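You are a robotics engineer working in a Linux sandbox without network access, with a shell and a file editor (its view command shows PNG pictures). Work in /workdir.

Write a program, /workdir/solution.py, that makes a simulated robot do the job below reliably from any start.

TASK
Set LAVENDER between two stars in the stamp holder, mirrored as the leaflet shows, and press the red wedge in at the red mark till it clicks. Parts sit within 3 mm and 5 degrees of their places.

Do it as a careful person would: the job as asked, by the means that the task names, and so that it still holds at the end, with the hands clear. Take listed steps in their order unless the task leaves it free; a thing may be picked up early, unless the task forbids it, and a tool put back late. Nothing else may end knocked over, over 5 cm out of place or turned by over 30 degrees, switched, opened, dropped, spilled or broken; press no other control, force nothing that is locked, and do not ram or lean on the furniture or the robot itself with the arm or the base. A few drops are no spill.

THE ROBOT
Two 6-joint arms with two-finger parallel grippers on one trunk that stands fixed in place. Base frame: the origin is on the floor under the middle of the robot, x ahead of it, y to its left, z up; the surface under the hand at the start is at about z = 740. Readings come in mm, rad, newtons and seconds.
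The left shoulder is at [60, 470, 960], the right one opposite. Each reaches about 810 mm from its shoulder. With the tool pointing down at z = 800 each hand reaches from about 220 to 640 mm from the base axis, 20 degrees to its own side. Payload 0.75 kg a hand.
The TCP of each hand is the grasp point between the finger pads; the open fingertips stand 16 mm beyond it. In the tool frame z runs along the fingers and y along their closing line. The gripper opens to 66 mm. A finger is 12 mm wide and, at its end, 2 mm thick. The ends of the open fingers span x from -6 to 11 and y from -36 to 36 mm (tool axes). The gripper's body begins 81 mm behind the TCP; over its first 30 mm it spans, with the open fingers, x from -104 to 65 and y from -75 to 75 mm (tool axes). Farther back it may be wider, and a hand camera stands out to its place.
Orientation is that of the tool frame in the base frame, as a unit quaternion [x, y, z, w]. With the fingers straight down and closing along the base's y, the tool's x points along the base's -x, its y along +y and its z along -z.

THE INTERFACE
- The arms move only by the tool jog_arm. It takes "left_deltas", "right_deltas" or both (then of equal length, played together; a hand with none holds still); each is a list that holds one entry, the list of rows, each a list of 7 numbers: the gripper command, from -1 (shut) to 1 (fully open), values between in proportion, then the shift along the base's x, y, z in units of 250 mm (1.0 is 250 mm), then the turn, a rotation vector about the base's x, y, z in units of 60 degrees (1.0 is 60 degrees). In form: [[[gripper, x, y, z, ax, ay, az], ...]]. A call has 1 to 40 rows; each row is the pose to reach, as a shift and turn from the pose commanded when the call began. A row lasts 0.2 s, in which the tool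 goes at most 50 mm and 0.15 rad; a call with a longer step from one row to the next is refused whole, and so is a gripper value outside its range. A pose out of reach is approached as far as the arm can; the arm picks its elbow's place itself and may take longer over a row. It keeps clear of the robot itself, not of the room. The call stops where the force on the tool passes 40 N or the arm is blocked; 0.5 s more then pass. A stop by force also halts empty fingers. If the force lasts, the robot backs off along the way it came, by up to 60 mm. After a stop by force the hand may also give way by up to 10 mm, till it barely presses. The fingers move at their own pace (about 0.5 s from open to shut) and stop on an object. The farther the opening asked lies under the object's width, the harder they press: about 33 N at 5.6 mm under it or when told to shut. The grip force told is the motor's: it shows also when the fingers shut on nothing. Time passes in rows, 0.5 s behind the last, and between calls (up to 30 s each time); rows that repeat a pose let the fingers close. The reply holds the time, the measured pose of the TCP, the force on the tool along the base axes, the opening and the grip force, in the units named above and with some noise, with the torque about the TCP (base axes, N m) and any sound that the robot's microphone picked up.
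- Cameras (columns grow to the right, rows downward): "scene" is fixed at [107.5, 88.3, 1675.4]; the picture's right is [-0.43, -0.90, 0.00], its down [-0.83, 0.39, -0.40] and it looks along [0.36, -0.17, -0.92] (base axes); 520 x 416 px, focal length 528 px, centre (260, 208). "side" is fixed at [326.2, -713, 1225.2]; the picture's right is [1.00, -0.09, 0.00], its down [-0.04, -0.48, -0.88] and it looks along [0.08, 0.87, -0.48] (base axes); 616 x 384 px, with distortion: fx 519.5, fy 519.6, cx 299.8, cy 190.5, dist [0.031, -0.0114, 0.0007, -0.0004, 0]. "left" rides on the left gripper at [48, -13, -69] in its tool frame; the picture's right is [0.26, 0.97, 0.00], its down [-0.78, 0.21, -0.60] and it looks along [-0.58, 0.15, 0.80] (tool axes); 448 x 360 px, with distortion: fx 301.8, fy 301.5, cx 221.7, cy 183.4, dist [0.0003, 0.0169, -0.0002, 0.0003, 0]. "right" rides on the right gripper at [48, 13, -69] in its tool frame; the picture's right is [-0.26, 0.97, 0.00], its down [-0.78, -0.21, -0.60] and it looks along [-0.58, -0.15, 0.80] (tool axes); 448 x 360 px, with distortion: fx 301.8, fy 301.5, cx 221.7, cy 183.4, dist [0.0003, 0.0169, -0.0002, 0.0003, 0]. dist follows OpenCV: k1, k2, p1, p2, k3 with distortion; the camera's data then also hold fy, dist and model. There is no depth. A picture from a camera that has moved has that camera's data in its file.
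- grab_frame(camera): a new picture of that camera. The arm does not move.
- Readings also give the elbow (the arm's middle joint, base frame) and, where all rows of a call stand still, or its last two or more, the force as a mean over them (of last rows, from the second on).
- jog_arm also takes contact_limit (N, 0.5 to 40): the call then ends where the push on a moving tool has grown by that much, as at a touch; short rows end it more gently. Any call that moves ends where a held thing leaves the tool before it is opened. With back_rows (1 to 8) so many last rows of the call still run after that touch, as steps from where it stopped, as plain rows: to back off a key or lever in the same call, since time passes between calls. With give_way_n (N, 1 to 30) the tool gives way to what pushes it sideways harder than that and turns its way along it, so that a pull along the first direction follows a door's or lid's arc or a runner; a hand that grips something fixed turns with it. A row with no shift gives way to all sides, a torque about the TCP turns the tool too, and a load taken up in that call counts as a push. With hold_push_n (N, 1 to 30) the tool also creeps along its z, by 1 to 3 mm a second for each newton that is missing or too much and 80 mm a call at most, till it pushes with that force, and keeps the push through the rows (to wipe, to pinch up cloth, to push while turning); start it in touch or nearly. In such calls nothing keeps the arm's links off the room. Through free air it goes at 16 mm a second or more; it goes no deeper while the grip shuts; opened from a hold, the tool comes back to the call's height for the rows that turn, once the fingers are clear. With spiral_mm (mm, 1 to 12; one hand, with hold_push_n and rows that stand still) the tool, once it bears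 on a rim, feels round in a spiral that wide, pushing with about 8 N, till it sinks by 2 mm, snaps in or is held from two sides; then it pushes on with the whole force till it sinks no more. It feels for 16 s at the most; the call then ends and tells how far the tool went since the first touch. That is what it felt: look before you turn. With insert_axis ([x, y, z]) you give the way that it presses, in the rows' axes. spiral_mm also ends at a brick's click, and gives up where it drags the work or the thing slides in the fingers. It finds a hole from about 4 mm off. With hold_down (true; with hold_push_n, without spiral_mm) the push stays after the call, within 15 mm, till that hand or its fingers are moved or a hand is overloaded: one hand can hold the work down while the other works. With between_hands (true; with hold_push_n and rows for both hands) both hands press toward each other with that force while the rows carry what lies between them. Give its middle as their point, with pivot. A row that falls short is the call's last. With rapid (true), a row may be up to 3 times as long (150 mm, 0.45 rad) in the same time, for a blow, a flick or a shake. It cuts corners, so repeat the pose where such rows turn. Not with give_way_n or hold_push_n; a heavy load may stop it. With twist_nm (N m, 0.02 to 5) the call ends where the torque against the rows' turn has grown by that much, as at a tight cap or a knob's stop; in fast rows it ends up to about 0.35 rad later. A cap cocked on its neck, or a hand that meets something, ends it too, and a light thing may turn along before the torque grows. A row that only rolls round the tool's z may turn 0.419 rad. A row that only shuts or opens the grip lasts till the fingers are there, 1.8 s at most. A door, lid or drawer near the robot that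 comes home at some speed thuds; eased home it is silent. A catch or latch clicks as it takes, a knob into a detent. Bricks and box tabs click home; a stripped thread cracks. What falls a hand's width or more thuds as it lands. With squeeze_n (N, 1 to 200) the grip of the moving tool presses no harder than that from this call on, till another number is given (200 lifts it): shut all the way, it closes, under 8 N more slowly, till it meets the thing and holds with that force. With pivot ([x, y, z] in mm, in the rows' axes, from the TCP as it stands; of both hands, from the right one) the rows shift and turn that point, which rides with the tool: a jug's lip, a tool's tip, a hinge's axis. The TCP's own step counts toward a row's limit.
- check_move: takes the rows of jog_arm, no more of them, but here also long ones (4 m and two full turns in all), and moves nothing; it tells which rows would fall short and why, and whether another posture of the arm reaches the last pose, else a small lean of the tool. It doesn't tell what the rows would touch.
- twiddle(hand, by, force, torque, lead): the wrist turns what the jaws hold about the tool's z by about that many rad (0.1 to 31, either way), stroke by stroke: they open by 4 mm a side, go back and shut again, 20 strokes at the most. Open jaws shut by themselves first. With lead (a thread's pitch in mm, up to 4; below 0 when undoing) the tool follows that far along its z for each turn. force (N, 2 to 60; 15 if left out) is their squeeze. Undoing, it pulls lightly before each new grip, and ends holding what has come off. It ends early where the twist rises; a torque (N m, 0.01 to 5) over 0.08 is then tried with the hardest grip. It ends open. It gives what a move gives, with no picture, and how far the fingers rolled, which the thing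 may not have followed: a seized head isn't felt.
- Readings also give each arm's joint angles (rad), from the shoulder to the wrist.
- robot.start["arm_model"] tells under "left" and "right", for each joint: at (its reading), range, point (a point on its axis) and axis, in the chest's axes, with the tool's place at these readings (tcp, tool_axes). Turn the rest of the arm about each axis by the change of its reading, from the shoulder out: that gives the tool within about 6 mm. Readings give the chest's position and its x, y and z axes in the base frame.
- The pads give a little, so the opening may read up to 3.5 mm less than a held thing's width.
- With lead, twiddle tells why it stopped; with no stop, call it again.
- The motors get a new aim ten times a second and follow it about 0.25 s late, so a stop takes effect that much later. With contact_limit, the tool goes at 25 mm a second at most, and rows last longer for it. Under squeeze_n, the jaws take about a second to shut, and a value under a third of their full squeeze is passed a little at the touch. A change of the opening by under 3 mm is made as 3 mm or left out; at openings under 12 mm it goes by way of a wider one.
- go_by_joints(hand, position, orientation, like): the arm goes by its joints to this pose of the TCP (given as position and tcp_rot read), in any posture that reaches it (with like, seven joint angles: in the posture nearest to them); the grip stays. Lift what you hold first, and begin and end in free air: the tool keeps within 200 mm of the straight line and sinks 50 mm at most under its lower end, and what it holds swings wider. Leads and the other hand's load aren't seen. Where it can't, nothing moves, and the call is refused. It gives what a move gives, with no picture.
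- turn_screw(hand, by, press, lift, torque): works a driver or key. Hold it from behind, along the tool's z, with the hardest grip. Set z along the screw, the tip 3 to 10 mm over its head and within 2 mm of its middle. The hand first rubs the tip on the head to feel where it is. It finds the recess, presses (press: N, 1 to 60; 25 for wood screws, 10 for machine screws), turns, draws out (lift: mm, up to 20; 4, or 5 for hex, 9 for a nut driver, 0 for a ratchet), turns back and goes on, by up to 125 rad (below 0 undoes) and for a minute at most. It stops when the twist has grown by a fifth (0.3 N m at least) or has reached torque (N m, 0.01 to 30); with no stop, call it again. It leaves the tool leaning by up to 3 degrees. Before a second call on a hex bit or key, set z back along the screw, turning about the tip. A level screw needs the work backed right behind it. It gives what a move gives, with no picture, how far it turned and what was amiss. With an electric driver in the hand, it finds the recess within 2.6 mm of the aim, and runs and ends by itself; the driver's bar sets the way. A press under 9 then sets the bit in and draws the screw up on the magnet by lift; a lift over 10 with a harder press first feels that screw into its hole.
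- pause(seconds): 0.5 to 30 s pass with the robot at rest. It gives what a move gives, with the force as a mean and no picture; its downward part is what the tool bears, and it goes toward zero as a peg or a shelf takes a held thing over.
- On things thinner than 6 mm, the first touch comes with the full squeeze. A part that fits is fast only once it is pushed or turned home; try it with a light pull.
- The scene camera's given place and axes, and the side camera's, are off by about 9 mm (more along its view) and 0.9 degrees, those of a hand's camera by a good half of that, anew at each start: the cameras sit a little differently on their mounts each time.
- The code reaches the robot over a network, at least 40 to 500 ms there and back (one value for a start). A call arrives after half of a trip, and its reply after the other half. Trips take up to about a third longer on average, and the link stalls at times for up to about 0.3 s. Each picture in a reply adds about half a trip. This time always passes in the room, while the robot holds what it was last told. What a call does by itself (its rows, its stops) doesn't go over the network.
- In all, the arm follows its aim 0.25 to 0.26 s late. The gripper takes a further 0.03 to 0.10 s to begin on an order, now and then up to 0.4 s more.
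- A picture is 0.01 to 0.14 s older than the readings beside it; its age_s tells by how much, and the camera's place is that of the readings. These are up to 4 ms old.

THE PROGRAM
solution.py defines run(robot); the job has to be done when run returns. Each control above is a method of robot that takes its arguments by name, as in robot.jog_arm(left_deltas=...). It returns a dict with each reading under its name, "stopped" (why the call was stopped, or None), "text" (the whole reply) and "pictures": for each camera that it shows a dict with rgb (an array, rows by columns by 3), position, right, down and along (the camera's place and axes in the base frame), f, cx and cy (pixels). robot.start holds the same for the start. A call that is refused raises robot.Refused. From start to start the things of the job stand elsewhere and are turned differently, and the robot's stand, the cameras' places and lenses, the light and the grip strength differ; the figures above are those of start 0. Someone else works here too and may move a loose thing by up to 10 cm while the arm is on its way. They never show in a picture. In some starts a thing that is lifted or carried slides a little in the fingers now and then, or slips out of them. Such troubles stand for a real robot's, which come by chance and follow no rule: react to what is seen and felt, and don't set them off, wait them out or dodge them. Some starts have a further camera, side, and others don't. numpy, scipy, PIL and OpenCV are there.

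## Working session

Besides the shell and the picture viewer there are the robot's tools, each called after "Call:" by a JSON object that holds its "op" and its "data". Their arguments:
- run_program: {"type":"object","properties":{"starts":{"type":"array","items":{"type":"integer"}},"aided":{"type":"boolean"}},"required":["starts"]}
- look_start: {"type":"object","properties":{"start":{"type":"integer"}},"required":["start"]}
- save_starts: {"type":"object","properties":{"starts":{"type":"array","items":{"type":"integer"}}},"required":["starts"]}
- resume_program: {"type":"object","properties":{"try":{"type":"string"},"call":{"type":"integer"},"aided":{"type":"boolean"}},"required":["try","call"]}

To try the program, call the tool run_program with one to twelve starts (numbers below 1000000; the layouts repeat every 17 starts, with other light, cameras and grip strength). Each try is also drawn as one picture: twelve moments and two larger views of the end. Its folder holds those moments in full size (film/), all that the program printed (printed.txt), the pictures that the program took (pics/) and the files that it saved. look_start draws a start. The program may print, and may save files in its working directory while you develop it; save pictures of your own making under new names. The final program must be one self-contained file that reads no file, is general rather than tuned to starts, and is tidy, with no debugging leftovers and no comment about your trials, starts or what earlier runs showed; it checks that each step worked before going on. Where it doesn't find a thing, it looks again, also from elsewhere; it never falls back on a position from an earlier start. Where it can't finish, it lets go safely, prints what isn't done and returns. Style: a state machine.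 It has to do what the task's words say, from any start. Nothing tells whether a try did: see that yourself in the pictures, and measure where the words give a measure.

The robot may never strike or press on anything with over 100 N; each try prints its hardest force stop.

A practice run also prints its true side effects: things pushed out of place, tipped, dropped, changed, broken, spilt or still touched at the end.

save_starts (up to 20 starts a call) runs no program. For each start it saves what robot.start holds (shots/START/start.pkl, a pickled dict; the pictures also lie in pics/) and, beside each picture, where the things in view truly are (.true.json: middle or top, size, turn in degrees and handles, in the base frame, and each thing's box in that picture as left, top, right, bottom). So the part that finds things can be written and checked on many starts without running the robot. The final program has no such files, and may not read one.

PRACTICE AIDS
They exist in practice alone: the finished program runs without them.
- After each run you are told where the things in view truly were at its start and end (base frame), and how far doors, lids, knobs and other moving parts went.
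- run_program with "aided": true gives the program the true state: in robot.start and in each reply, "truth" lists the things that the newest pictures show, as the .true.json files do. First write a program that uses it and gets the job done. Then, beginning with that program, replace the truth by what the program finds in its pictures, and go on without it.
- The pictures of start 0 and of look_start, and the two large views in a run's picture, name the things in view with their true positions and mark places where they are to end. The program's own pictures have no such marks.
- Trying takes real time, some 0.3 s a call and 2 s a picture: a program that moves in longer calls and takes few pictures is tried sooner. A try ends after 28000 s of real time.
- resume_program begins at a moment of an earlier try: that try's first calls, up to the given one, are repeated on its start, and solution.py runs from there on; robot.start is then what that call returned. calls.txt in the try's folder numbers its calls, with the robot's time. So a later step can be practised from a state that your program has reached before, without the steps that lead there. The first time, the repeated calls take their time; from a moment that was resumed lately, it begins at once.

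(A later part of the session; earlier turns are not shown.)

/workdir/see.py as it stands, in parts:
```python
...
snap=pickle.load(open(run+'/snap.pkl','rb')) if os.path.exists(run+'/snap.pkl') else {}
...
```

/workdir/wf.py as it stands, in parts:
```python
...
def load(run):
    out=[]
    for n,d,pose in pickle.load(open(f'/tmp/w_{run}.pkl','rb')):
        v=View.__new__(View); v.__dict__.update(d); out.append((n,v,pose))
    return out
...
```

```bash
cd /workdir && awk '/^STATE/{n=$3} n>=455' runs/023_start1007/dev.txt | grep -v "^MAP" | cut -c1-200 | head -170; cat see.py | head -40
```

```text
STATE CHOOSE 456
STATE INSPECT 456
  look 459 left corr [0.6 0.8 0.7] [-0.1  0.  -0.2] sup H0.9 W0.9 P1.0 n 5
   row E 0.96 at -46.8 0.5
   row D 0.94 at -30.5 0.25
   row N 0.97 at -14.8 0.25
   row E 0.95 at 1.5 0.25
   row V 0.97 at 17.2 0.75
   row A 0.97 at 33.5 0.5
   row L 0.97 at 49.5 0.5
   row * 0.97 at 66.0 0.0
  look 463 left corr [-1.2 -0.7  0.4] [-0.2  0.  -0.1] sup H1.0 M1.0 n 5
   row * 0.98 at -78.8 0.25
   row R 0.94 at -62.5 0.5
   inspected 10 views 2 strays []
STATE CHOOSE 464
MOVE None [358.  31. 746.] right 52 cost 9.8 spare 5 to [503.  19. 779.]
STATE PICK 464
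  look 469 right corr [ 2.1 -0.5 -0.8] [-0.3 -0.   0.3] sup W1.0 P1.0 n 5
  look 472 right corr [-0.   0.  -0.5] [ 0.  0. -0.] sup W1.0 P1.0 n 5
   pick miss [-0.02  0.15 -0.02]
   held first [1.07 0.5 ] best [1.28 0.88 0.92]
  look 477 right corr [0.  0.1 0.2] [ 0.1 -0.  -0.1] sup P1.0 M0.9 n 4
STATE CARRY 478
STATE INSERT 478
   held first [1.35 0.79] best [1.35 0.79 0.15]
  look 481 right corr [-0.   1.3 -0.3] [ 0.  -0.2 -0.1] sup H1.0 P0.9 n 4
    bottom [85.   2.7 31. ] turn [11.8 -0.1 -0.4] F [0.4, 0.7, 1.3]
   held first [1.36 0.84] best [1.47 0.85 1.56]
  look 484 right corr [ 0.1 -0.1 -0.2] [-0.   0.1 -0. ] sup H0.9 P0.5 n 4
    bottom [87.8  3.2  2.2] turn [11.7 -7.5 -1.1] F [-3.7, -2.3, 2.3]
STATE CARRY 485
STATE SET_DOWN 485
   held first [1.04 0.48] best [1.04 0.48 0.59]
  look 487 right corr [-2.1 -0.   0.8] [-0.2  0.2  0.3] sup H1.0 T1.0 n 4
   set down miss [ 0.78  0.78  2.15  0.02 -0.33  0.11]
  look 493 right corr [-0.3  0.1 -0.2] [-0.1 -0.2 -0. ] sup H1.0 T1.0 W1.0 n 5
STATE CHOOSE 494
MOVE None [351.  -0. 746.] left 0 cost 11.5 spare 5 to [350.   0. 746.]
STATE PICK 494
  look 499 left corr [ 0.6  0.1 -0.5] [ 0.2 -0.2  0.2] sup M0.9 W1.0 n 5
  look 502 left corr [ 0.1 -0.1  0.2] [-0.1 -0.  -0. ] sup P0.9 W1.0 n 5
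   pick miss [ 0.02 -1.59  1.53]
   held first [1.82 0.98] best [1.82 0.98 0.44]
  look 507 left corr [ 0.  0. -0.] [ 0.  0. -0.] sup  n 4
STATE CARRY 508
STATE SET_DOWN 508
   held first [1.88 1.  ] best [1.88 1.   0.35]
  look 511 left corr [ 0.   0.3 -0.4] [ 0.   0.1 -0. ] sup  n 4
   set down miss [ 0.43  0.55 -0.49  0.24 -0.09  0.29]
  look 517 left corr [-0.  -0.1  0.4] [ 0.  -0.1  0. ] sup W1.0 n 5
STATE CHOOSE 518
MOVE None [351.   1. 746.] right 52 cost 5.8 spare 5 to [503.  19. 779.]
STATE PICK 518
  look 523 right corr [ 0.9 -1.7  0.5] [ 0.2  0.1 -0. ] sup H1.0 P1.0 W1.0 n 5
  look 526 right corr [ 0.1  0.1 -0.7] [ 0.1  0.1 -0. ] sup W1.0 n 5
   pick miss [-0.39  0.31 -0.52]
   held first [1.94 1.  ] best [1.94 1.   0.17]
  look 532 right corr [ 0.1 -0.   0.1] [ 0. -0. -0.] sup H1.0 P1.0 n 4
STATE CARRY 533
STATE INSERT 533
   held first [1.8  0.92] best [1.8  0.92 0.24]
  look 536 right corr [ 0.8 -0.   0.6] [-0.1 -0.  -0.3] sup H0.6 P0.9 n 4
    bottom [86.2  3.3 27.3] turn [11.4 -0.8 -0.3] F [-2.7, -1.3, 1.5]
   held first [1.88 0.96] best [1.88 0.96 0.22]
  look 539 right corr [-0.3 -0.1  0. ] [-0.   0.1  0. ] sup H0.6 P1.0 n 4
    bottom [82.9  3.9 15. ] turn [11.8  0.6 -0.4] F [-2.3, -2.2, 7.5]
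   again bottom [79.3  6.5 15.3] turn [12.1  0.8 -0.4] F [-7.2, -8.1, 9.0]
   wall bottom [79.1  6.3 15.2] turn [13.2  1.3 -0.9] F [7.1, 3.2, 3.4]
   in 11.5 bottom [77.4  8.3 12.9] turn [ 0.9  2.2 -0.5] F [-7.9, -7.8, 15.9]
SETBACK (local) not in
STATE CARRY 545
STATE INSERT 545
   held first [1.84 0.94] best [1.84 0.94 0.07]
  look 547 right corr [ 0.1  0.5 -0.1] [ 0.1 -0.   0. ] sup H1.0 P1.0 n 4
    bottom [81.2  1.  26.4] turn [11.9 -0.2 -0.5] F [0.6, -0.2, 2.2]
   held first [1.87 0.94] best [1.87 0.94 0.05]
  look 550 right corr [-0.1 -0.1 -0.2] [-0. -0.  0.] sup H0.9 P1.0 n 4
    bottom [82.5  1.9 15.8] turn [11.9  0.8  0.2] F [-6.9, -4.7, 9.3]
   again bottom [73.5  2.5 17.5] turn [12.3  0.9  0.1] F [-2.8, -1.5, 10.2]
   wall bottom [75.   3.7 17.5] turn [13.4  1.5 -0.3] F [4.2, 3.1, 4.9]
   in 11.5 bottom [68.5  3.6 17.3] turn [ 1.3  2.8 -0.1] F [-6.3, -4.7, 16.7]
SETBACK (local) not in
SETBACK a thing didn't go into the slot
STATE RECOVER 555
  scan 557 n 4 -> 4
STATE CARRY 558
STATE SET_DOWN 558
   held first [1.89 0.98] best [1.89 0.98 0.23]
  look 560 right corr [-0.4  0.3 -0.1] [ 0.  -0.   0.2] sup  n 4
   set down miss [ 0.11 -1.29 -1.47 -0.01  0.11  0.17]
  look 566 right corr [0.1 0.1 0.1] [ 0.1 -0.   0. ] sup W1.0 n 5
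STATE CHOOSE 567
STATE INSPECT 567
  look 572 left corr [ 0.1 -0.2  0.2] [-0.1  0.1 -0.1] sup H0.9 T1.0 P1.0 W1.0 n 5
   row E 0.96 at -46.8 0.5
   row D 0.94 at -30.8 0.0
   row N 0.96 at -14.8 0.25
   row E 0.97 at 1.5 0.0
   row V 0.97 at 17.2 0.25
   row A 0.93 at 34.0 0.25
   row L 0.96 at 51.2 0.0
   row * 0.96 at 73.0 0.75
  look 576 left corr [-0.4 -0.9 -0.8] [-0.   0.   0.1] sup H0.9 P0.7 M1.0 n 5
   row * 0.98 at -79.0 0.5
   row R 0.94 at -62.5 0.5
   inspected 10 views 2 strays []
STATE CHOOSE 577
MOVE None [349.  -1. 757.] left 22 cost 3.1 spare 5 to [505.  20. 779.]
STATE PICK 577
  look 579 left corr [ 0.  -0.7  0.3] [-0.  -0.1 -0.1] sup W1.0 n 5
  look 582 left corr [-0.1 -0.2  0.6] [-0.1 -0.   0. ] sup W1.0 n 5
   pick miss [ 0.3   0.67 -0.52]
   held first [1.9 1. ] best [1.9 1.  0.2]
  look 587 left corr [ 0.  0. -0.] [ 0.  0. -0.] sup  n 4
STATE CARRY 588
STATE INSERT 588
   held first [1.79 0.95] best [1.79 0.95 0.26]
  look 590 left corr [ 0.3  0.8 -0.8] [0.1 0.  0. ] sup H1.0 n 4
    bottom [92.8  5.7 29.8] turn [11.9 -1.   0.5] F [-0.1, -1.2, 1.1]
   held first [1.87 1.  ] best [1.87 1.   0.16]
  look 593 left corr [-0.   0.1 -0.2] [-0.  0. -0.] sup H1.0 n 4
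    bottom [94.4  3.7  7.8] turn [12.4 -0.6  0.4] F [-3.7, 3.5, 1.1]
   again bottom [84.3  3.9  5.8] turn [12.  -0.2  0.4] F [8.1, -6.6, -2.6]
   wall bottom [83.2  0.5  0.7] turn [12.1 -0.4  0.4] F [7.4, -6.0, -0.9]
   in 11.5 bottom [87.   0.8 -1.9] turn [ 0.4 -0.8 -0.1] F [-8.7, 6.5, 6.4]
SETBACK (local) not in
STATE CARRY 599
STATE INSERT 599
   held first [1.93 1.  ] best [1.93 1.   0.11]
  look 601 left corr [ 0.  -0.  -0.2] [ 0. -0.  0.] sup H1.0 P0.9 n 4
    bottom [94.7 -0.2 26.6] turn [11.7  0.8 -0.6] F [2.2, -1.2, 0.4]
   held first [1.94 1.  ] best [1.94 1.   0.06]
  look 604 left corr [-0.2  0.   0.1] [ 0. -0.  0.] sup H1.0 n 4
    bottom [93.1  3.2  6.9] turn [12.  -0.1  0.4] F [-1.1, 0.2, 2.2]
   again bottom [84.3  3.2  6.1] turn [11.9 -0.2 -0. ] F [6.3, -7.6, -3.0]
   wall bottom [83.3  1.   0.6] turn [12.5 -0.4  0.4] F [8.4, -5.7, -1.2]
   in 11.5 bottom [86.5  1.5 -1.9] turn [ 0.7 -0.8  0.2] F [-5.5, 4.4, 6.1]
SETBACK (local) not in
SETBACK a thing didn't go into the slot
STATE RECOVER 609
  scan 611 n 4 -> 4
STATE CARRY 612
STATE SET_DOWN 612
   held first [1.94 1.  ] best [1.94 1.   0.12]
  look 614 left corr [ 0.2 -0.   0.3] [ 0.  0. -0.] sup  n 4
   set down miss [ 0.35 -0.33 -0.68 -0.05 -0.07  0.07]
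  look 620 left corr [ 0.  -0.1  0.8] [-0.2  0.1  0. ] sup W1.0 n 5
STATE CHOOSE 621
STATE INSPECT 621
  look 624 left corr [ 0.2  0.5 -0.8] [ 0.2 -0.1  0.1] sup H0.9 T0.9 P0.9 W1.0 n 5
   row E 0.97 at -46.2 0.5
   row D 0.95 at -30.2 0.0
   row N 0.96 at -14.5 0.0
   row E 0.97 at 1.8 0.0
   row V 0.97 at 17.5 0.25
   row A 0.97 at 34.2 0.0
   row L 0.96 at 51.5 0.0
   row * 0.97 at 70.2 0.5
  look 628 left corr [-0.3 -0.3 -0. ] [-0.   0.1 -0. ] sup H1.0 P0.8 M0.9 n 5
   row * 0.98 at -78.8 0.25
   row R 0.94 at -62.5 0.5
   inspected 10 views 2 strays []
STATE CHOOSE 629
MOVE None [350.  -0. 757.] left -22 cost 5.2 spare 5 to [505.  20. 779.]
STATE PICK 629
  look 632 left corr [0.9 1.4 0.5] [ 0.3 -0.2 -0.1] sup W1.0 n 5
  look 635 left corr [0.1 0.1 0. ] [-0. -0. -0.] sup W1.0 n 5
   pick miss [ 0.61 -0.33  0.61]
   held first [1.86 0.99] best [1.86 0.99 0.22]
"""see.py RUN calls... [labels|redo|raw|before]: overlays of the map after these looks -> v/a.png. redo: rerun the look with the present code"""
import sys,pickle,os,cv2,numpy as np,glob,copy
run=glob.glob('/workdir/runs/'+sys.argv[1])[0]; draw=[int(a) for a in sys.argv[2:] if a.isdigit()]
log=pickle.load(open(run+'/log.pkl','rb'))
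snap=pickle.load(open(run+'/snap.pkl','rb')) if os.path.exists(run+'/snap.pkl') else {}
os.makedirs('/tmp/rp',exist_ok=True); os.chdir('/tmp/rp')
if os.path.exists('/workdir/v/a.png'): os.remove('/workdir/v/a.png')
exec(compile(open('/workdir/solution.py').read(),'/workdir/solution.py','exec'))
dbg=print
def un(o):
    o=dict(o)
    if o.get('pictures'): o['pictures']={c:dict(p,rgb=cv2.imdecode(p['rgb'],1)) for c,p in o['pictures'].items()}
    return o
class Mock:
    class Refused(Exception): pass
    def __init__(s,n):
        s.n=n; s.log=[0]*(n+1); k=n-1
        while log[k][0]=='grab_frame': k-=1
        s.start=un(log[k][2])
    def pause(s,**k): return s.start
    def grab_frame(s,**k): return un(log[s.n][2])
PAL=np.array([[80,160,80],[120,210,240],[30,70,130],[0,0,255],[40,40,40],[255,255,255]],np.uint8)
def picture(w,v,n,sc=1.5):
    base=PAL[v.labels] if 'labels' in sys.argv else v.rgb[...,::-1].astype(np.uint8)
    im=cv2.resize(base,None,fx=sc,fy=sc,interpolation=cv2.INTER_CUBIC)
    f=lambda p:tuple(int(x) for x in np.clip((p+0.5)*sc-0.5,-5000,5000)*16)
    for b in w.everything() if w else ():
        P,_,_,o=b.edge_points(v)
        if not len(P): continue
        W=apply(b.pose,P)
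        for other in w.everything():
            if other is not b and len(W): W=W[~other.hides(v.eye,W)]
        if len(W):
            for p in v.project(W[v.local(W)[:,2]>15]): cv2.circle(im,f(p),9,(255,255,0) if b.posed else (255,0,255),-1,cv2.LINE_AA,4)
        if v.local(b.position)[2]>20 and b not in w.row: cv2.putText(im,b.letter or '',tuple(x//16+14 for x in f(v.project(b.position))),0,.5,(0,0,255),1)
    for c in cv2.findContours(v.covered,cv2.RETR_EXTERNAL,cv2.CHAIN_APPROX_SIMPLE)[0]: cv2.polylines(im,[(c*sc).astype(np.int32)],True,(0,255,255),1)
    cv2.putText(im,str(n),(5,20),0,.7,(255,255,255),2)
    return cv2.resize(im,(672,540))
def state(n,mode=None):
    cam=log[n][1]['camera']; r=Mock(n)
```

```bash
cd /workdir && python see.py 023_start1007 523 532 536 539 547 550 2>&1 | tail -3
```

```text
(no output)
```

View /workdir/v/a.png

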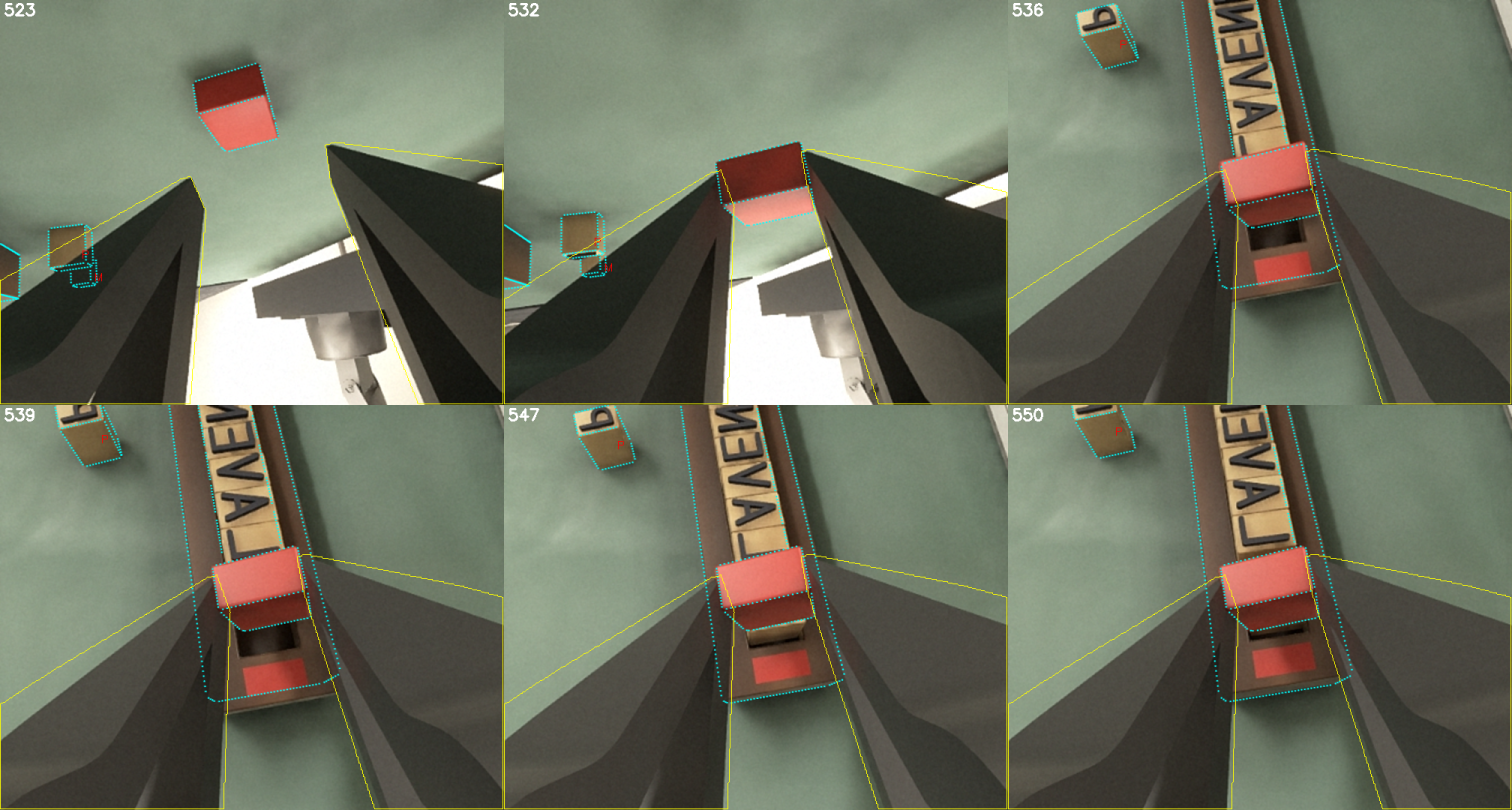

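```bash
cd /workdir && python see.py 023_start1007 477 481 484 487 493 590 2>&1 | tail -3; awk '/^STATE/{n=$3} n>=400 && /^MAP/{print n, $0}' runs/023_start1007/dev.txt | cut -c1-200; python - <<'E'
import pickle,numpy as np
np.set_printoptions(precision=1,suppress=True,linewidth=200)
S=pickle.load(open('/workdir/runs/023_start1007/snap.pkl','rb'))
for n in sorted(S):
    if 440<n<640:
        a,b,_=S[n]
        for s in (b,):
            H=[x for x in s['bodies'] if x['material']==2]
            i=[k for k,x in enumerate(s['bodies']) if x['material']==2][0]
            P=[x for x in s['bodies'] if x['letter']=='P']
            print(n,H[0]['pose'][:2,3],np.sqrt(np.diag(s['covariance'])[44+3*i:47+3*i]),P[0]['pose'][:2,3] if P else None, H[0]['pose'][:2,3]-P[0]['pose'][:2,3] if P else None)
E
```

```text
401 MAP H(502,103) T(435,-145,0.44) *(513,244,0.28) W(358,31,lying,0.88) P(428,151,0.27) M(432,247,0.13) L(309,-40,0.52)
430 MAP H(501,102) T(435,-145,0.44) *(513,244,0.28) W(358,31,lying,0.88) P(428,151,0.27) M(432,247,0.13)
464 MAP H(500,103) T(435,-145,0.44) W(358,31,lying,0.88) P(428,151,0.18) M(432,247,0.24)
494 MAP H(500,103) T(435,-145,0.44) P(428,151,0.18) M(432,247,0.24) W(351,-0,lying,0.88)
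518 MAP H(500,103) T(435,-145,0.44) P(428,151,0.18) M(431,247,0.24) W(351,1,lying,0.88)
577 MAP H(501,104) T(436,-146,0.44) P(427,151,0.19) M(431,247,0.26) W(349,-1,0.88)
629 MAP H(501,104) T(436,-146,0.44) P(428,151,0.19) M(431,247,0.25) W(350,-0,0.88)
443 [501.2 103.1] [0.8 0.9 0. ] [427.6 151.2] [ 73.6 -48.2]
446 [501.2 103.1] [0.8 0.9 0. ] [427.6 151.2] [ 73.6 -48.2]
455 [500.1 103.2] [0.8 0.9 0. ] [427.6 151.2] [ 72.5 -48.1]
459 [499.9 103.1] [0.8 0.9 0. ] [427.6 151.2] [ 72.4 -48.1]
463 [500.1 103. ] [0.8 0.9 0. ] [427.6 151.2] [ 72.5 -48.3]
469 [500.1 103. ] [0.8 0.9 0. ] [427.6 151.2] [ 72.5 -48.3]
472 [500.1 103. ] [0.8 0.9 0. ] [427.6 151.2] [ 72.5 -48.3]
477 [500.1 103. ] [0.8 0.9 0. ] [427.6 151.2] [ 72.5 -48.3]
481 [500.  102.8] [0.8 0.9 0. ] [427.6 151.2] [ 72.4 -48.4]
484 [500.  102.8] [0.8 0.9 0. ] [427.6 151.2] [ 72.4 -48.4]
487 [500.  102.7] [0.8 0.9 0. ] [427.6 151.2] [ 72.4 -48.5]
493 [499.9 102.8] [0.8 0.8 0. ] [427.6 151.3] [ 72.4 -48.5]
499 [499.9 102.8] [0.8 0.8 0. ] [427.5 151.3] [ 72.4 -48.5]
502 [499.9 102.8] [0.8 0.8 0. ] [427.5 151.3] [ 72.4 -48.5]
507 [499.9 102.8] [0.8 0.8 0. ] [427.5 151.3] [ 72.4 -48.5]
511 [499.9 102.8] [0.8 0.8 0. ] [427.5 151.3] [ 72.4 -48.5]
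517 [499.9 102.7] [0.8 0.8 0. ] [427.5 151.2] [ 72.4 -48.5]
523 [499.7 109.7] [2.2 1.9 0. ] [427.5 151.2] [ 72.2 -41.5]
526 [499.5 109.7] [2.2 1.9 0. ] [427.5 151.2] [ 72.  -41.4]
532 [500.9 109.8] [1.4 1.5 0. ] [427.5 151.2] [ 73.4 -41.4]
536 [500.  107.8] [0.8 1.3 0. ] [427.4 151.2] [ 72.5 -43.3]
539 [499.9 107. ] [0.8 1.2 0. ] [427.4 151.2] [ 72.5 -44.1]
547 [500.7 101.8] [0.8 0.9 0. ] [427.4 151.2] [ 73.3 -49.3]
550 [500.7 102. ] [0.8 0.9 0. ] [427.4 151.2] [ 73.3 -49.2]
557 [500.7 102. ] [2.1 2.2 0. ] [427.4 151.2] [ 73.3 -49.2]
560 [500.7 102. ] [2.1 2.2 0. ] [427.4 151.2] [ 73.3 -49.2]
566 [500.8 102. ] [2.1 2.2 0. ] [427.5 151.2] [ 73.3 -49.2]
572 [501.1 104.1] [0.8 0.9 0. ] [427.5 151.1] [ 73.6 -47. ]
576 [501.1 104.3] [0.8 0.8 0. ] [427.5 151.1] [ 73.6 -46.8]
579 [501.1 104.3] [0.8 0.8 0. ] [427.5 151.1] [ 73.6 -46.8]
582 [501.1 104.3] [0.8 0.8 0. ] [427.5 151.1] [ 73.6 -46.8]
587 [501.1 104.3] [0.8 0.8 0. ] [427.5 151.1] [ 73.6 -46.8]
590 [501.1 104.3] [0.7 0.8 0. ] [427.5 151.1] [ 73.6 -46.8]
593 [501.1 104.3] [0.7 0.8 0. ] [427.5 151.1] [ 73.6 -46.8]
601 [501.2 104. ] [0.8 0.8 0. ] [427.5 151.1] [ 73.7 -47. ]
604 [501.2 104. ] [0.8 0.8 0. ] [427.5 151.1] [ 73.8 -47. ]
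611 [501.2 104. ] [2.1 2.2 0. ] [427.5 151.1] [ 73.8 -47. ]
614 [501.2 104. ] [2.1 2.2 0. ] [427.5 151.1] [ 73.8 -47. ]
620 [501.2 104. ] [2.1 2.2 0. ] [427.5 151. ] [ 73.8 -47.1]
624 [501.2 104.4] [0.7 0.9 0. ] [427.5 151.1] [ 73.7 -46.7]
628 [501.3 104.3] [0.7 0.8 0. ] [427.5 151.1] [ 73.8 -46.8]
632 [501.3 104.3] [0.7 0.8 0. ] [427.5 151.1] [ 73.8 -46.8]
635 [501.3 104.3] [0.7 0.8 0. ] [427.5 151.1] [ 73.8 -46.8]
```

View /workdir/v/a.png

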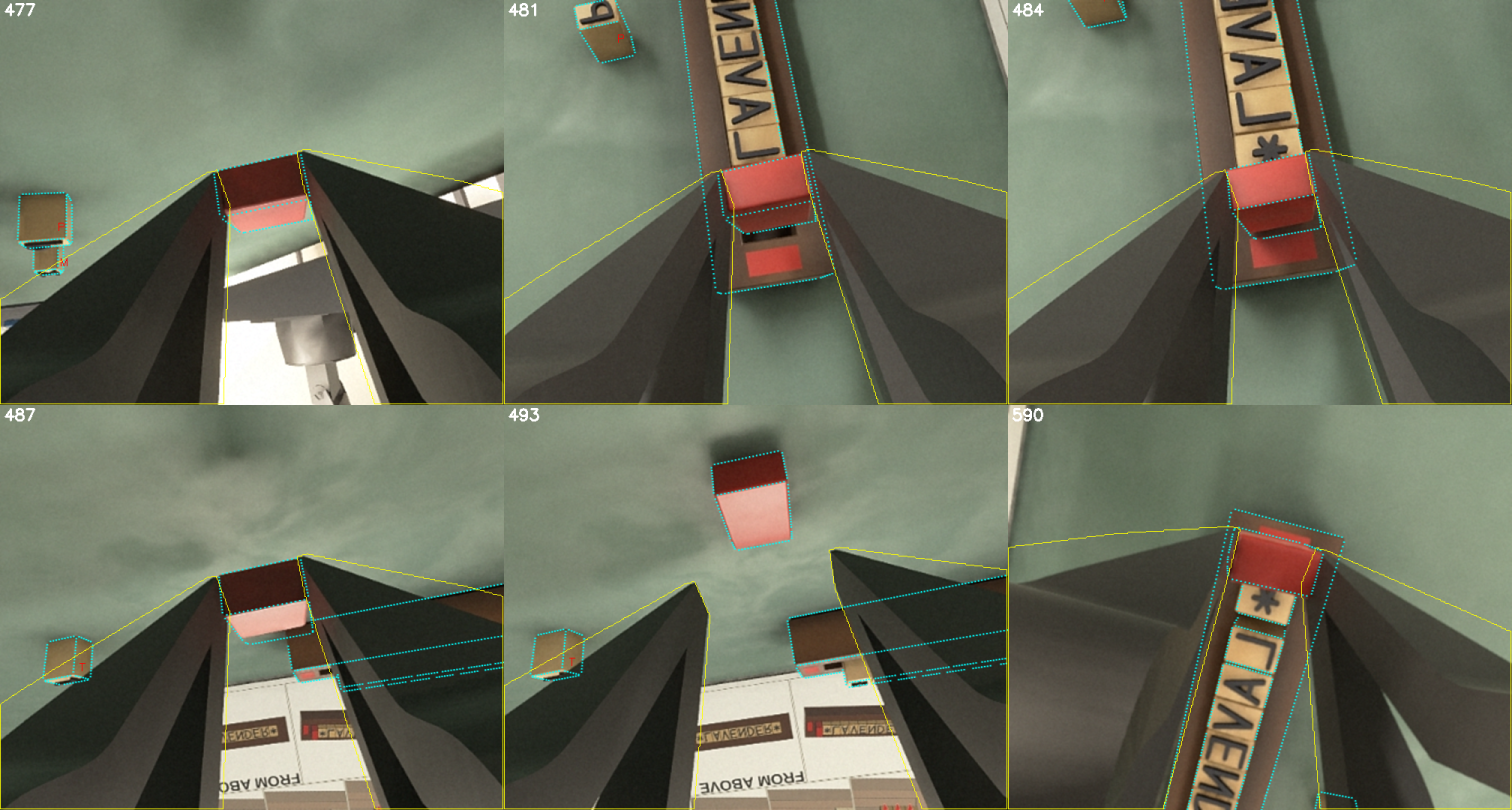

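```bash
cd /workdir && f(){ awk -v a=$2 -v b=$3 '/^STATE/{n=$3} n>=a && n<=b' runs/023_start$1/dev.txt | cut -c1-230; }; echo 1008; f 1008 318 350; echo; echo 1012; f 1012 312 385
```

```text
1008
STATE CHOOSE 322
MAP H(542,121) A(533,350,0.13) M(466,287,0.29) P(461,192,0.16) V(624,248,0.11) *(472,74,0.73) W(469,3,lying,1.01) T(466,-105,1.13) L(555,-91,0.23)
MOVE V [624. 248. 753.] left 12 cost 8.2 spare 5 to [543. 100. 775.]
STATE PICK 322
  look 325 left corr [0.5 1.  0.2] [ 0.1 -0.3  0.1] sup H1.0 V1.0 n 9
  look 328 left corr [-0.1  0.   0.6] [ 0.  -0.1  0.1] sup H0.7 V1.0 n 9
   pick miss [0.73 0.82 0.61]
   width 24.9 22.0
SETBACK the fingers didn't get hold
STATE RECOVER 332
  scan 336 n 9 -> 9
STATE CHOOSE 337
STATE INSPECT 337
  look 340 left corr [-0.9  0.3 -0.8] [-0.2  0.2 -0.2] sup H1.0 *1.0 W1.0 n 9
   row * 0.97 at -79.0 0.25
   row R 0.95 at -62.5 0.25
   row E 0.96 at -46.8 0.0
   row D 0.96 at -30.8 -0.25
   row N 0.97 at -14.8 0.0
   row E 0.96 at 3.5 -0.5
   inspected 6 views 1 strays []
STATE CHOOSE 341
  look 344 left corr [ 1.9 -1.1  0.9] [ 0.3 -0.1  0.2] sup H1.0 A0.9 M1.0 V1.0 n 9
MAP H(542,122) A(533,350,0.13) M(466,287,0.29) P(461,191,0.16) V(624,248,0.09) *(472,74,0.61) W(469,3,lying,1.01) T(466,-105,1.13) L(555,-91,0.23)
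MOVE V [624. 248. 753.] left 22 cost 9.1 spare 5 to [543. 101. 775.]
STATE PICK 345
  look 348 left corr [-0.   1.2 -0.3] [-0.3  0.2 -0.4] sup H1.0 V1.0 n 9
  look 351 left corr [ 0.1 -0.1  0.2] [ 0.  -0.   0.1] sup H1.1 V1.0 n 9
   pick miss [1.14 0.52 0.76]
   held first [1.32 0.44] best [1.65 0.98 1.12]
  look 356 left corr [-0.2 -0.   0.1] [-0.   0.1 -0.1] sup H1.0 n 8

1012
STATE CHOOSE 317
MAP H(542,46) T(468,-204,0.50) W(480,-108,lying,0.83) L(548,-161,0.42) P(463,93,0.23) M(468,189,0.34) A(506,247,0.14) *(538,355,0.37)
MOVE A [506. 247. 753.] left 22 cost 10.0 spare 5 to [545.   9. 775.]
STATE PICK 317
  look 319 left corr [0.5 0.4 0.9] [-0.  -0.   0.2] sup M0.8 A0.9 n 8
  look 322 left corr [-0.  -0.2  0.1] [0.1 0.1 0.1] sup M0.8 A0.9 n 8
   pick miss [-0.71  0.33 -0.63]
   width 24.1 22.0
SETBACK the fingers didn't get hold
STATE RECOVER 325
  scan 328 n 8 -> 8
STATE CHOOSE 329
STATE INSPECT 329
  look 332 left corr [-0.6 -0.8  0.2] [-0.1  0.1 -0.3] sup H1.0 n 8
   row * 0.98 at -78.8 0.25
   row R 0.94 at -62.5 0.0
   row E 0.95 at -46.5 0.0
   row D 0.95 at -30.5 -0.25
   row N 0.96 at -14.5 -0.5
   row E 0.97 at 1.8 -0.25
   row V 0.97 at 18.8 -0.5
   inspected 7 views 1 strays []
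STATE CHOOSE 333
  look 335 left corr [-1.1  1.3 -0.6] [ 0.1 -0.1  0.3] sup H0.9 M1.0 A1.0 *0.9 n 8
MAP H(542,47) T(468,-204,0.50) W(480,-108,lying,0.83) L(548,-161,0.42) P(463,93,0.23) M(468,189,0.29) A(509,244,0.07) *(538,355,0.37)
MOVE A [509. 244. 753.] left 22 cost 7.7 spare 5 to [545.  10. 775.]
STATE PICK 336
  look 339 left corr [ 1.7 -0.4  0.5] [ 0.  -0.2 -0.1] sup M0.8 n 7
STATE CHOOSE 340
MAP H(542,47) T(468,-204,0.50) W(480,-108,lying,0.83) L(548,-161,0.42) P(463,93,0.23) M(468,189,0.27) *(538,355,0.37)
STATE SEARCH 340
  scan 341 n 7 -> 8
  look 345 left corr [-0.8 -0.5 -0.6] [-0.1  0.1 -0.1] sup *0.9 A1.0 n 8
STATE CHOOSE 346
STATE INSPECT 346
  look 348 left corr [0.2 0.1 0.9] [0.  0.1 0.1] sup H1.0 n 8
   row * 0.98 at -78.8 0.25
   row R 0.95 at -62.2 0.0
   row E 0.96 at -46.5 0.0
   row D 0.95 at -30.2 -0.25
   row N 0.96 at -14.2 -0.5
   row E 0.96 at 1.8 0.0
   row V 0.97 at 18.8 -0.25
   inspected 7 views 1 strays []
STATE CHOOSE 349
MAP H(542,47) T(468,-204,0.50) W(480,-108,lying,0.83) L(548,-161,0.42) P(463,93,0.23) M(468,189,0.27) *(538,355,0.37) A(580,208,0.14)
MOVE A [580. 208. 753.] left 22 cost 5.4 spare 5 to [545.  10. 775.]
STATE PICK 349
  look 352 left corr [ 0.2  0.1 -1.6] [ 0.1 -0.2 -0.1] sup H0.6 A1.0 n 8
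  look 355 left corr [-0.1 -0.2  0.2] [-0.  -0.1  0. ] sup H0.5 A0.9 n 8
   pick miss [-0.69 -0.19  0.01]
   held first [1.89 1.  ] best [1.89 1.   0.25]
  look 360 left corr [ 0.2 -0.1 -0.1] [ 0.1 -0.2  0.1] sup H0.8 n 7
STATE CARRY 361
STATE INSERT 361
   held first [1.71 0.9 ] best [1.71 0.9  0.16]
  look 363 left corr [-0.1  0.3  0.3] [-0.1  0.2 -0.1] sup H1.0 n 7
    bottom [45.8  0.9 28.3] turn [11.8 -0.4 -0.3] F [1.8, -0.6, 1.4]
   held first [1.77 0.96] best [1.77 0.96 0.12]
  look 366 left corr [0.1 0.  0. ] [-0.   0.  -0.1] sup H1.0 n 7
    bottom [42.3  5.7  8.9] turn [12.2 -0.1 -0.3] F [-1.5, 1.6, 2.0]
   again bottom [42.5  3.5  6.9] turn [12.2  0.1  0.1] F [3.4, -3.0, 1.0]
   wall bottom [42.5  0.5 -2.4] turn [12.3 -0.3  0.3] F [9.7, -9.2, -2.8]
   in 11.5 bottom [ 42.7  -0.6 -11. ] turn [ 0.1  0.  -0.1] F [-10.2, 8.8, 1.6]
   slid bottom [ 32.9   0.  -10.7] turn [ 0.3 -0.5  0.4] F [11.4, -9.7, -3.8]
   eased bottom [ 34.5  -0.6 -10.9] turn [-0.1 -0.1  0.4] F [-4.7, 4.8, 0.9]
  look 376 left corr [-0.   0.3  0. ] [ 0.  0. -0.] sup H1.0 P0.9 n 7
   holder moved [-0.34 -0.01  0.    0.    0.   -0.16]
   row V 0.97 at 16.8 0.0
   row A 0.97 at 33.5 -0.25
STATE CHOOSE 377
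MAP H(541,47) T(468,-204,0.50) W(480,-108,lying,0.83) L(548,-161,0.42) P(463,93,0.23) M(468,189,0.27) *(538,355,0.37)
MOVE L [ 548. -161.  753.] right -12 cost 13.8 spare 5 to [ 350. -100.  753.]
STATE PICK 377
  look 382 right corr [-1.3 -0.9 -0.5] [-0.2  0.2  0.2] sup H1.0 L0.8 n 7
  look 385 right corr [ 0.2 -0.2 -0.3] [ 0.1  0.1 -0. ] sup L0.8 n 7
   pick miss [-0.07  0.54 -0.63]
   held first [1.66 0.76] best [1.66 0.76 0.18]
  look 390 right corr [-0.1  0.1  0.1] [0.1 0.  0.1] sup H1.0 n 6
```

```bash
cd /workdir && grep -n "STATE SEARCH\|STATE FISH" runs/023_start1005/dev.txt runs/023_start1012/dev.txt; f(){ awk -v a=$2 -v b=$3 '/^STATE/{n=$3} n>=a && n<=b' runs/023_start$1/dev.txt | cut -c1-230; }; f 1005 395 560 | grep -v "^   row"
```

```text
runs/023_start1005/dev.txt:244:STATE SEARCH 344
runs/023_start1005/dev.txt:265:STATE SEARCH 375
runs/023_start1005/dev.txt:296:STATE FISH 434
runs/023_start1005/dev.txt:300:STATE SEARCH 440
runs/023_start1012/dev.txt:259:STATE SEARCH 340
runs/023_start1012/dev.txt:388:STATE FISH 475
STATE CHOOSE 429
STATE INSPECT 429
  look 433 left corr [-0.1  0.4  0.5] [-0.1 -0.1  0.1] sup H1.0 P1.0 *1.0 L1.0 n 10
   inspected 7 views 1 strays []
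STATE CHOOSE 434
MAP H(517,63) M(463,188,0.30) W(344,-22,lying,0.22) P(458,92,0.22) T(462,-204,0.66) *(588,-95,0.52) L(612,-187,0.34) ?(727,236,unposed,0.00) W(772,23,unposed,0.00) W(778,-143,unposed,0.00)
STATE FISH 434
  look 439 right corr [ 0.4  0.7 -0.1] [ 0.1  0.1 -0. ] sup  n 10
STATE CHOOSE 440
MAP H(517,63) M(463,188,0.30) W(344,-22,lying,0.22) P(458,92,0.22) T(462,-204,0.66) *(588,-95,0.52) L(612,-187,0.34) ?(727,236,unposed,0.00) W(772,23,unposed,0.00)
STATE SEARCH 440
  scan 442 n 9 -> 9
  look 445 right corr [ 0.1 -0.1 -0.2] [-0.1  0.1 -0. ] sup L1.0 n 9
  look 448 right corr [-0.   0.1  0.1] [ 0. -0.  0.] sup  n 9
  look 451 right corr [-0.5 -0.2  0.2] [-0.2 -0.1  0.1] sup H1.0 T0.9 *1.0 L0.9 n 9
  look 454 right corr [ 0.1 -0.3 -0.2] [ 0.   0.1 -0.1] sup L0.9 n 9
  look 457 right corr [ 0.  -0.2  0.5] [0.1 0.  0.1] sup H1.0 M0.9 W1.0 P0.8 T0.9 n 9
  look 460 right corr [ 0.3  0.  -0.3] [-0.1  0.1 -0.1] sup H1.0 P1.0 *0.9 L0.9 n 10
  look 466 left corr [ 0.2 -0.1 -0. ] [ 0.1  0.  -0.1] sup H0.9 W1.0 P0.7 A1.0 n 10
  look 469 left corr [-0.2 -0.1 -0.3] [ 0.1  0.  -0. ] sup H0.9 n 10
  look 472 left corr [ 0.   0.  -0.1] [0.1 0.  0. ] sup H1.0 M0.7 n 10
  look 475 left corr [ 0.1  0.1 -0.1] [ 0.1 -0.1 -0.1] sup H1.0 n 10
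  look 478 left corr [ 0.  -0.3  0.1] [-0.1 -0.   0. ] sup  n 10
  look 481 left corr [ 0. -0.  0.] [-0. -0.  0.] sup  n 10
  look 484 left corr [ 0. -0.  0.] [-0. -0.  0.] sup  n 10
  look 487 left corr [ 0. -0.  0.] [-0. -0.  0.] sup  n 10
  look 490 left corr [ 0. -0.  0.] [-0. -0.  0.] sup  n 10
  look 493 left corr [0. 0. 0.] [0. 0. 0.] sup  n 10
  look 496 left corr [0. 0. 0.] [0. 0. 0.] sup  n 10
  look 499 left corr [0. 0. 0.] [0. 0. 0.] sup  n 10
  look 502 left corr [0. 0. 0.] [0. 0. 0.] sup  n 10
  look 505 left corr [0. 0. 0.] [0. 0. 0.] sup  n 10
  look 508 left corr [-0.2  0.1  0.2] [-0.  0.  0.] sup H0.7 M0.8 P0.7 A0.8 n 10
  look 511 left corr [0.7 0.9 0.1] [ 0.  -0.1  0. ] sup W1.0 n 10
STATE CHOOSE 512
STATE INSPECT 512
  look 514 left corr [-0.4 -0.6  0.4] [-0.  0. -0.] sup H1.0 *1.0 L1.0 n 10
   inspected 7 views 1 strays []
STATE CHOOSE 515
MAP H(517,63) M(463,187,0.17) W(344,-22,lying,0.24) P(458,92,0.17) T(463,-204,0.28) *(588,-95,0.38) L(612,-187,0.22) ?(727,236,unposed,0.00) W(772,23,unposed,0.00) A(371,197,0.11)
MOVE A [371. 197. 753.] left 22 cost 4.0 spare 5 to [517.  26. 775.]
STATE PICK 515
  look 517 left corr [ 0.2  0.  -0.8] [ 0.   0.  -0.2] sup M0.7 A0.9 n 10
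  look 520 left corr [0.2 0.  0. ] [-0.   0.1  0. ] sup M0.9 A0.8 n 10
   pick miss [-0.53 -0.3   0.21]
   held first [1.85 1.02] best [1.85 1.02 0.12]
  look 525 left corr [-0.   0.   0.2] [-0. -0.  0.] sup M0.8 n 9
STATE CARRY 526
STATE INSERT 526
   held first [1.84 0.95] best [1.84 0.95 0.12]
  look 529 left corr [ 0.2  0.1 -0.2] [ 0.2 -0.1  0.1] sup H1.0 n 9
    bottom [40.4  2.1 28.3] turn [12.1 -0.2 -0.6] F [-1.5, 2.6, 0.8]
   held first [1.94 1.05] best [1.94 1.05 0.07]
  look 532 left corr [ 0.1  0.  -0.1] [ 0.  0. -0.] sup H1.0 n 9
    bottom [42.2  3.1  6.1] turn [12.2  0.3  0.2] F [-4.3, 4.3, 1.4]
   wall bottom [41.1  0.2 -2.6] turn [12.2 -0.4  0.6] F [8.5, -6.9, -3.0]
   in 11.5 bottom [ 40.9  -0.5 -11.4] turn [0.1 0.  0.1] F [-8.3, 6.7, 1.5]
   slid bottom [ 32.4   0.1 -11.3] turn [-0.1 -0.2  0.2] F [9.9, -8.9, -3.1]
   eased bottom [ 33.3  -0.3 -11.5] turn [-0.2 -0.1  0. ] F [-7.4, 7.3, 1.4]
  look 541 left corr [-0.5 -0.5  0.2] [-0.2  0.   0.1] sup H1.0 M1.0 P0.9 n 9
   holder moved [-0.62 -0.67  0.    0.    0.   -0.14]
STATE CHOOSE 542
MAP H(517,63) M(463,187,0.23) W(344,-22,lying,0.24) P(458,92,0.17) T(463,-204,0.28) *(588,-95,0.38) L(612,-187,0.22) ?(727,236,unposed,0.00) W(772,23,unposed,0.00)
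MOVE L [ 612. -187.  753.] right 22 cost 10.3 spare 5 to [ 370. -100.  753.]
STATE PICK 542
  look 547 right corr [ 0.8  0.5 -0.8] [0.2 0.  0. ] sup T0.8 L1.0 n 9
  look 550 right corr [ 0.  -0.   0.1] [ 0. -0. -0.] sup L1.0 n 9
   pick miss [0.61 1.06 0.56]
   held first [1.92 1.  ] best [1.92 1.   0.4 ]
  look 555 right corr [-0. -0.  0.] [-0. -0. -0.] sup  n 8
STATE CARRY 556
STATE SET_DOWN 556
   held first [1.9 1. ] best [1.9  1.   0.24]
  look 559 right corr [-0.8 -0.1  0.3] [-0.1 -0.1 -0. ] sup  n 8
   set down miss [-1.48  0.52 -1.09 -0.06  0.37  0.07]
  look 565 right corr [0.  0.1 0. ] [0.1 0.1 0. ] sup T1.0 L1.0 n 9
```

```bash
cd /workdir && f(){ awk -v a=$2 -v b=$3 '/^STATE/{n=$3} n>=a && n<=b' runs/023_start$1/dev.txt | cut -c1-230; }; f 1005 0 20 | grep -v "^   row"; echo ...; f 1005 340 394 | grep -v "^   row"; python see.py 023_start1005 346 439 460 466 | tail -3
```

```text
STATE PREPARE 1
  scan 5 n 0 -> 15
STATE SURVEY 6
  look 11 left corr [ 9.4 -2.5  2.7] [-3.5  2.7  4. ] sup H1.0 V1.0 P0.8 n 15
  look 15 left corr [ 1.  -2.4 -0.7] [0.2 0.3 0.6] sup H1.0 M0.8 V0.9 P1.0 ?0.9 n 16
  look 19 left corr [ 0.5 -0.1  0.8] [-0.5 -0.  -0.1] sup H0.8 P0.9 D0.9 n 16
  look 28 right corr [ 14.1 -10.    0.7] [-1.9 -1.5 -1.1] sup H1.0 M0.9 P1.0 E1.0 R1.0 D1.0 L0.9 n 16
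  look 32 right corr [-2.2  0.8 -0.1] [-0.2  0.5  0.1] sup E1.0 R1.0 T1.0 E0.9 L0.9 n 16
  look 35 right corr [-1.7  1.1 -1.4] [ 0.3  0.3 -0.2] sup H0.8 P0.9 D1.0 n 16
...
STATE CHOOSE 344
MAP H(517,63) M(463,188,0.16) W(344,-22,lying,0.82) P(458,92,0.23) T(462,-204,0.50) *(588,-96,0.52) L(612,-187,0.34) ?(727,236,unposed,0.00) W(772,23,unposed,0.00) W(778,-143,unposed,0.00)
STATE SEARCH 344
  scan 346 n 10 -> 10
  look 350 left corr [-0.1 -0.2  0.1] [-0.  -0.  -0.1] sup  n 10
  look 353 left corr [-0. -0.  0.] [-0. -0. -0.] sup  n 10
  look 356 left corr [-0. -0.  0.] [-0. -0. -0.] sup  n 10
  look 359 left corr [-0. -0.  0.] [-0. -0. -0.] sup  n 10
  look 365 right corr [-0.  -1.3  0.8] [0. 0. 0.] sup  n 10
  look 368 right corr [-0. -0.  0.] [0. 0. 0.] sup  n 10
STATE CHOOSE 369
STATE INSPECT 369
  look 374 left corr [-0.3  0.1  0.4] [-0.2 -0.   0.1] sup H1.0 P0.8 *1.0 L1.0 n 10
   inspected 7 views 1 strays []
STATE CHOOSE 375
MAP H(517,63) M(463,188,0.16) W(344,-22,lying,0.82) P(458,92,0.23) T(462,-204,0.50) *(588,-96,0.52) L(612,-187,0.34) ?(727,236,unposed,0.00) W(772,23,unposed,0.00) W(778,-143,unposed,0.00)
STATE SEARCH 375
  scan 377 n 10 -> 10
  look 380 left corr [-0.   0.1  0.1] [-0.1 -0.1 -0.1] sup H1.0 M1.0 n 10
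  look 383 left corr [ 0.   0.3 -0.1] [-0.1 -0.   0.1] sup H1.0 M0.9 P0.9 *1.0 n 10
  look 386 left corr [ 0.7  0.5 -0.2] [0.3 0.  0. ] sup W1.0 n 10
  look 389 left corr [-0.3 -0.7 -0.2] [ 0.  0. -0.] sup  n 10
  look 392 left corr [-0. -0. -0.] [ 0.  0. -0.] sup  n 10
  look 395 left corr [-0. -0. -0.] [ 0.  0. -0.] sup  n 10
  look 398 left corr [-0. -0. -0.] [ 0.  0. -0.] sup  n 10
  look 401 left corr [-0. -0. -0.] [ 0.  0. -0.] sup  n 10
  look 404 left corr [-0. -0. -0.] [ 0.  0. -0.] sup  n 10
  look 407 left corr [-0. -0. -0.] [ 0.  0. -0.] sup  n 10
  look 410 left corr [0. 0. 0.] [0. 0. 0.] sup  n 10
  look 416 right corr [-0. -0.  0.] [0. 0. 0.] sup  n 10
  look 419 right corr [-0. -0.  0.] [0. 0. 0.] sup  n 10
  look 422 right corr [-0. -0.  0.] [0. 0. 0.] sup  n 10
  look 425 right corr [-0. -0.  0.] [0. 0. 0.] sup  n 10
  look 428 right corr [-0.5 -0.8  0.1] [-0.2 -0.1  0. ] sup H1.0 T1.0 *1.0 L0.8 n 10
```

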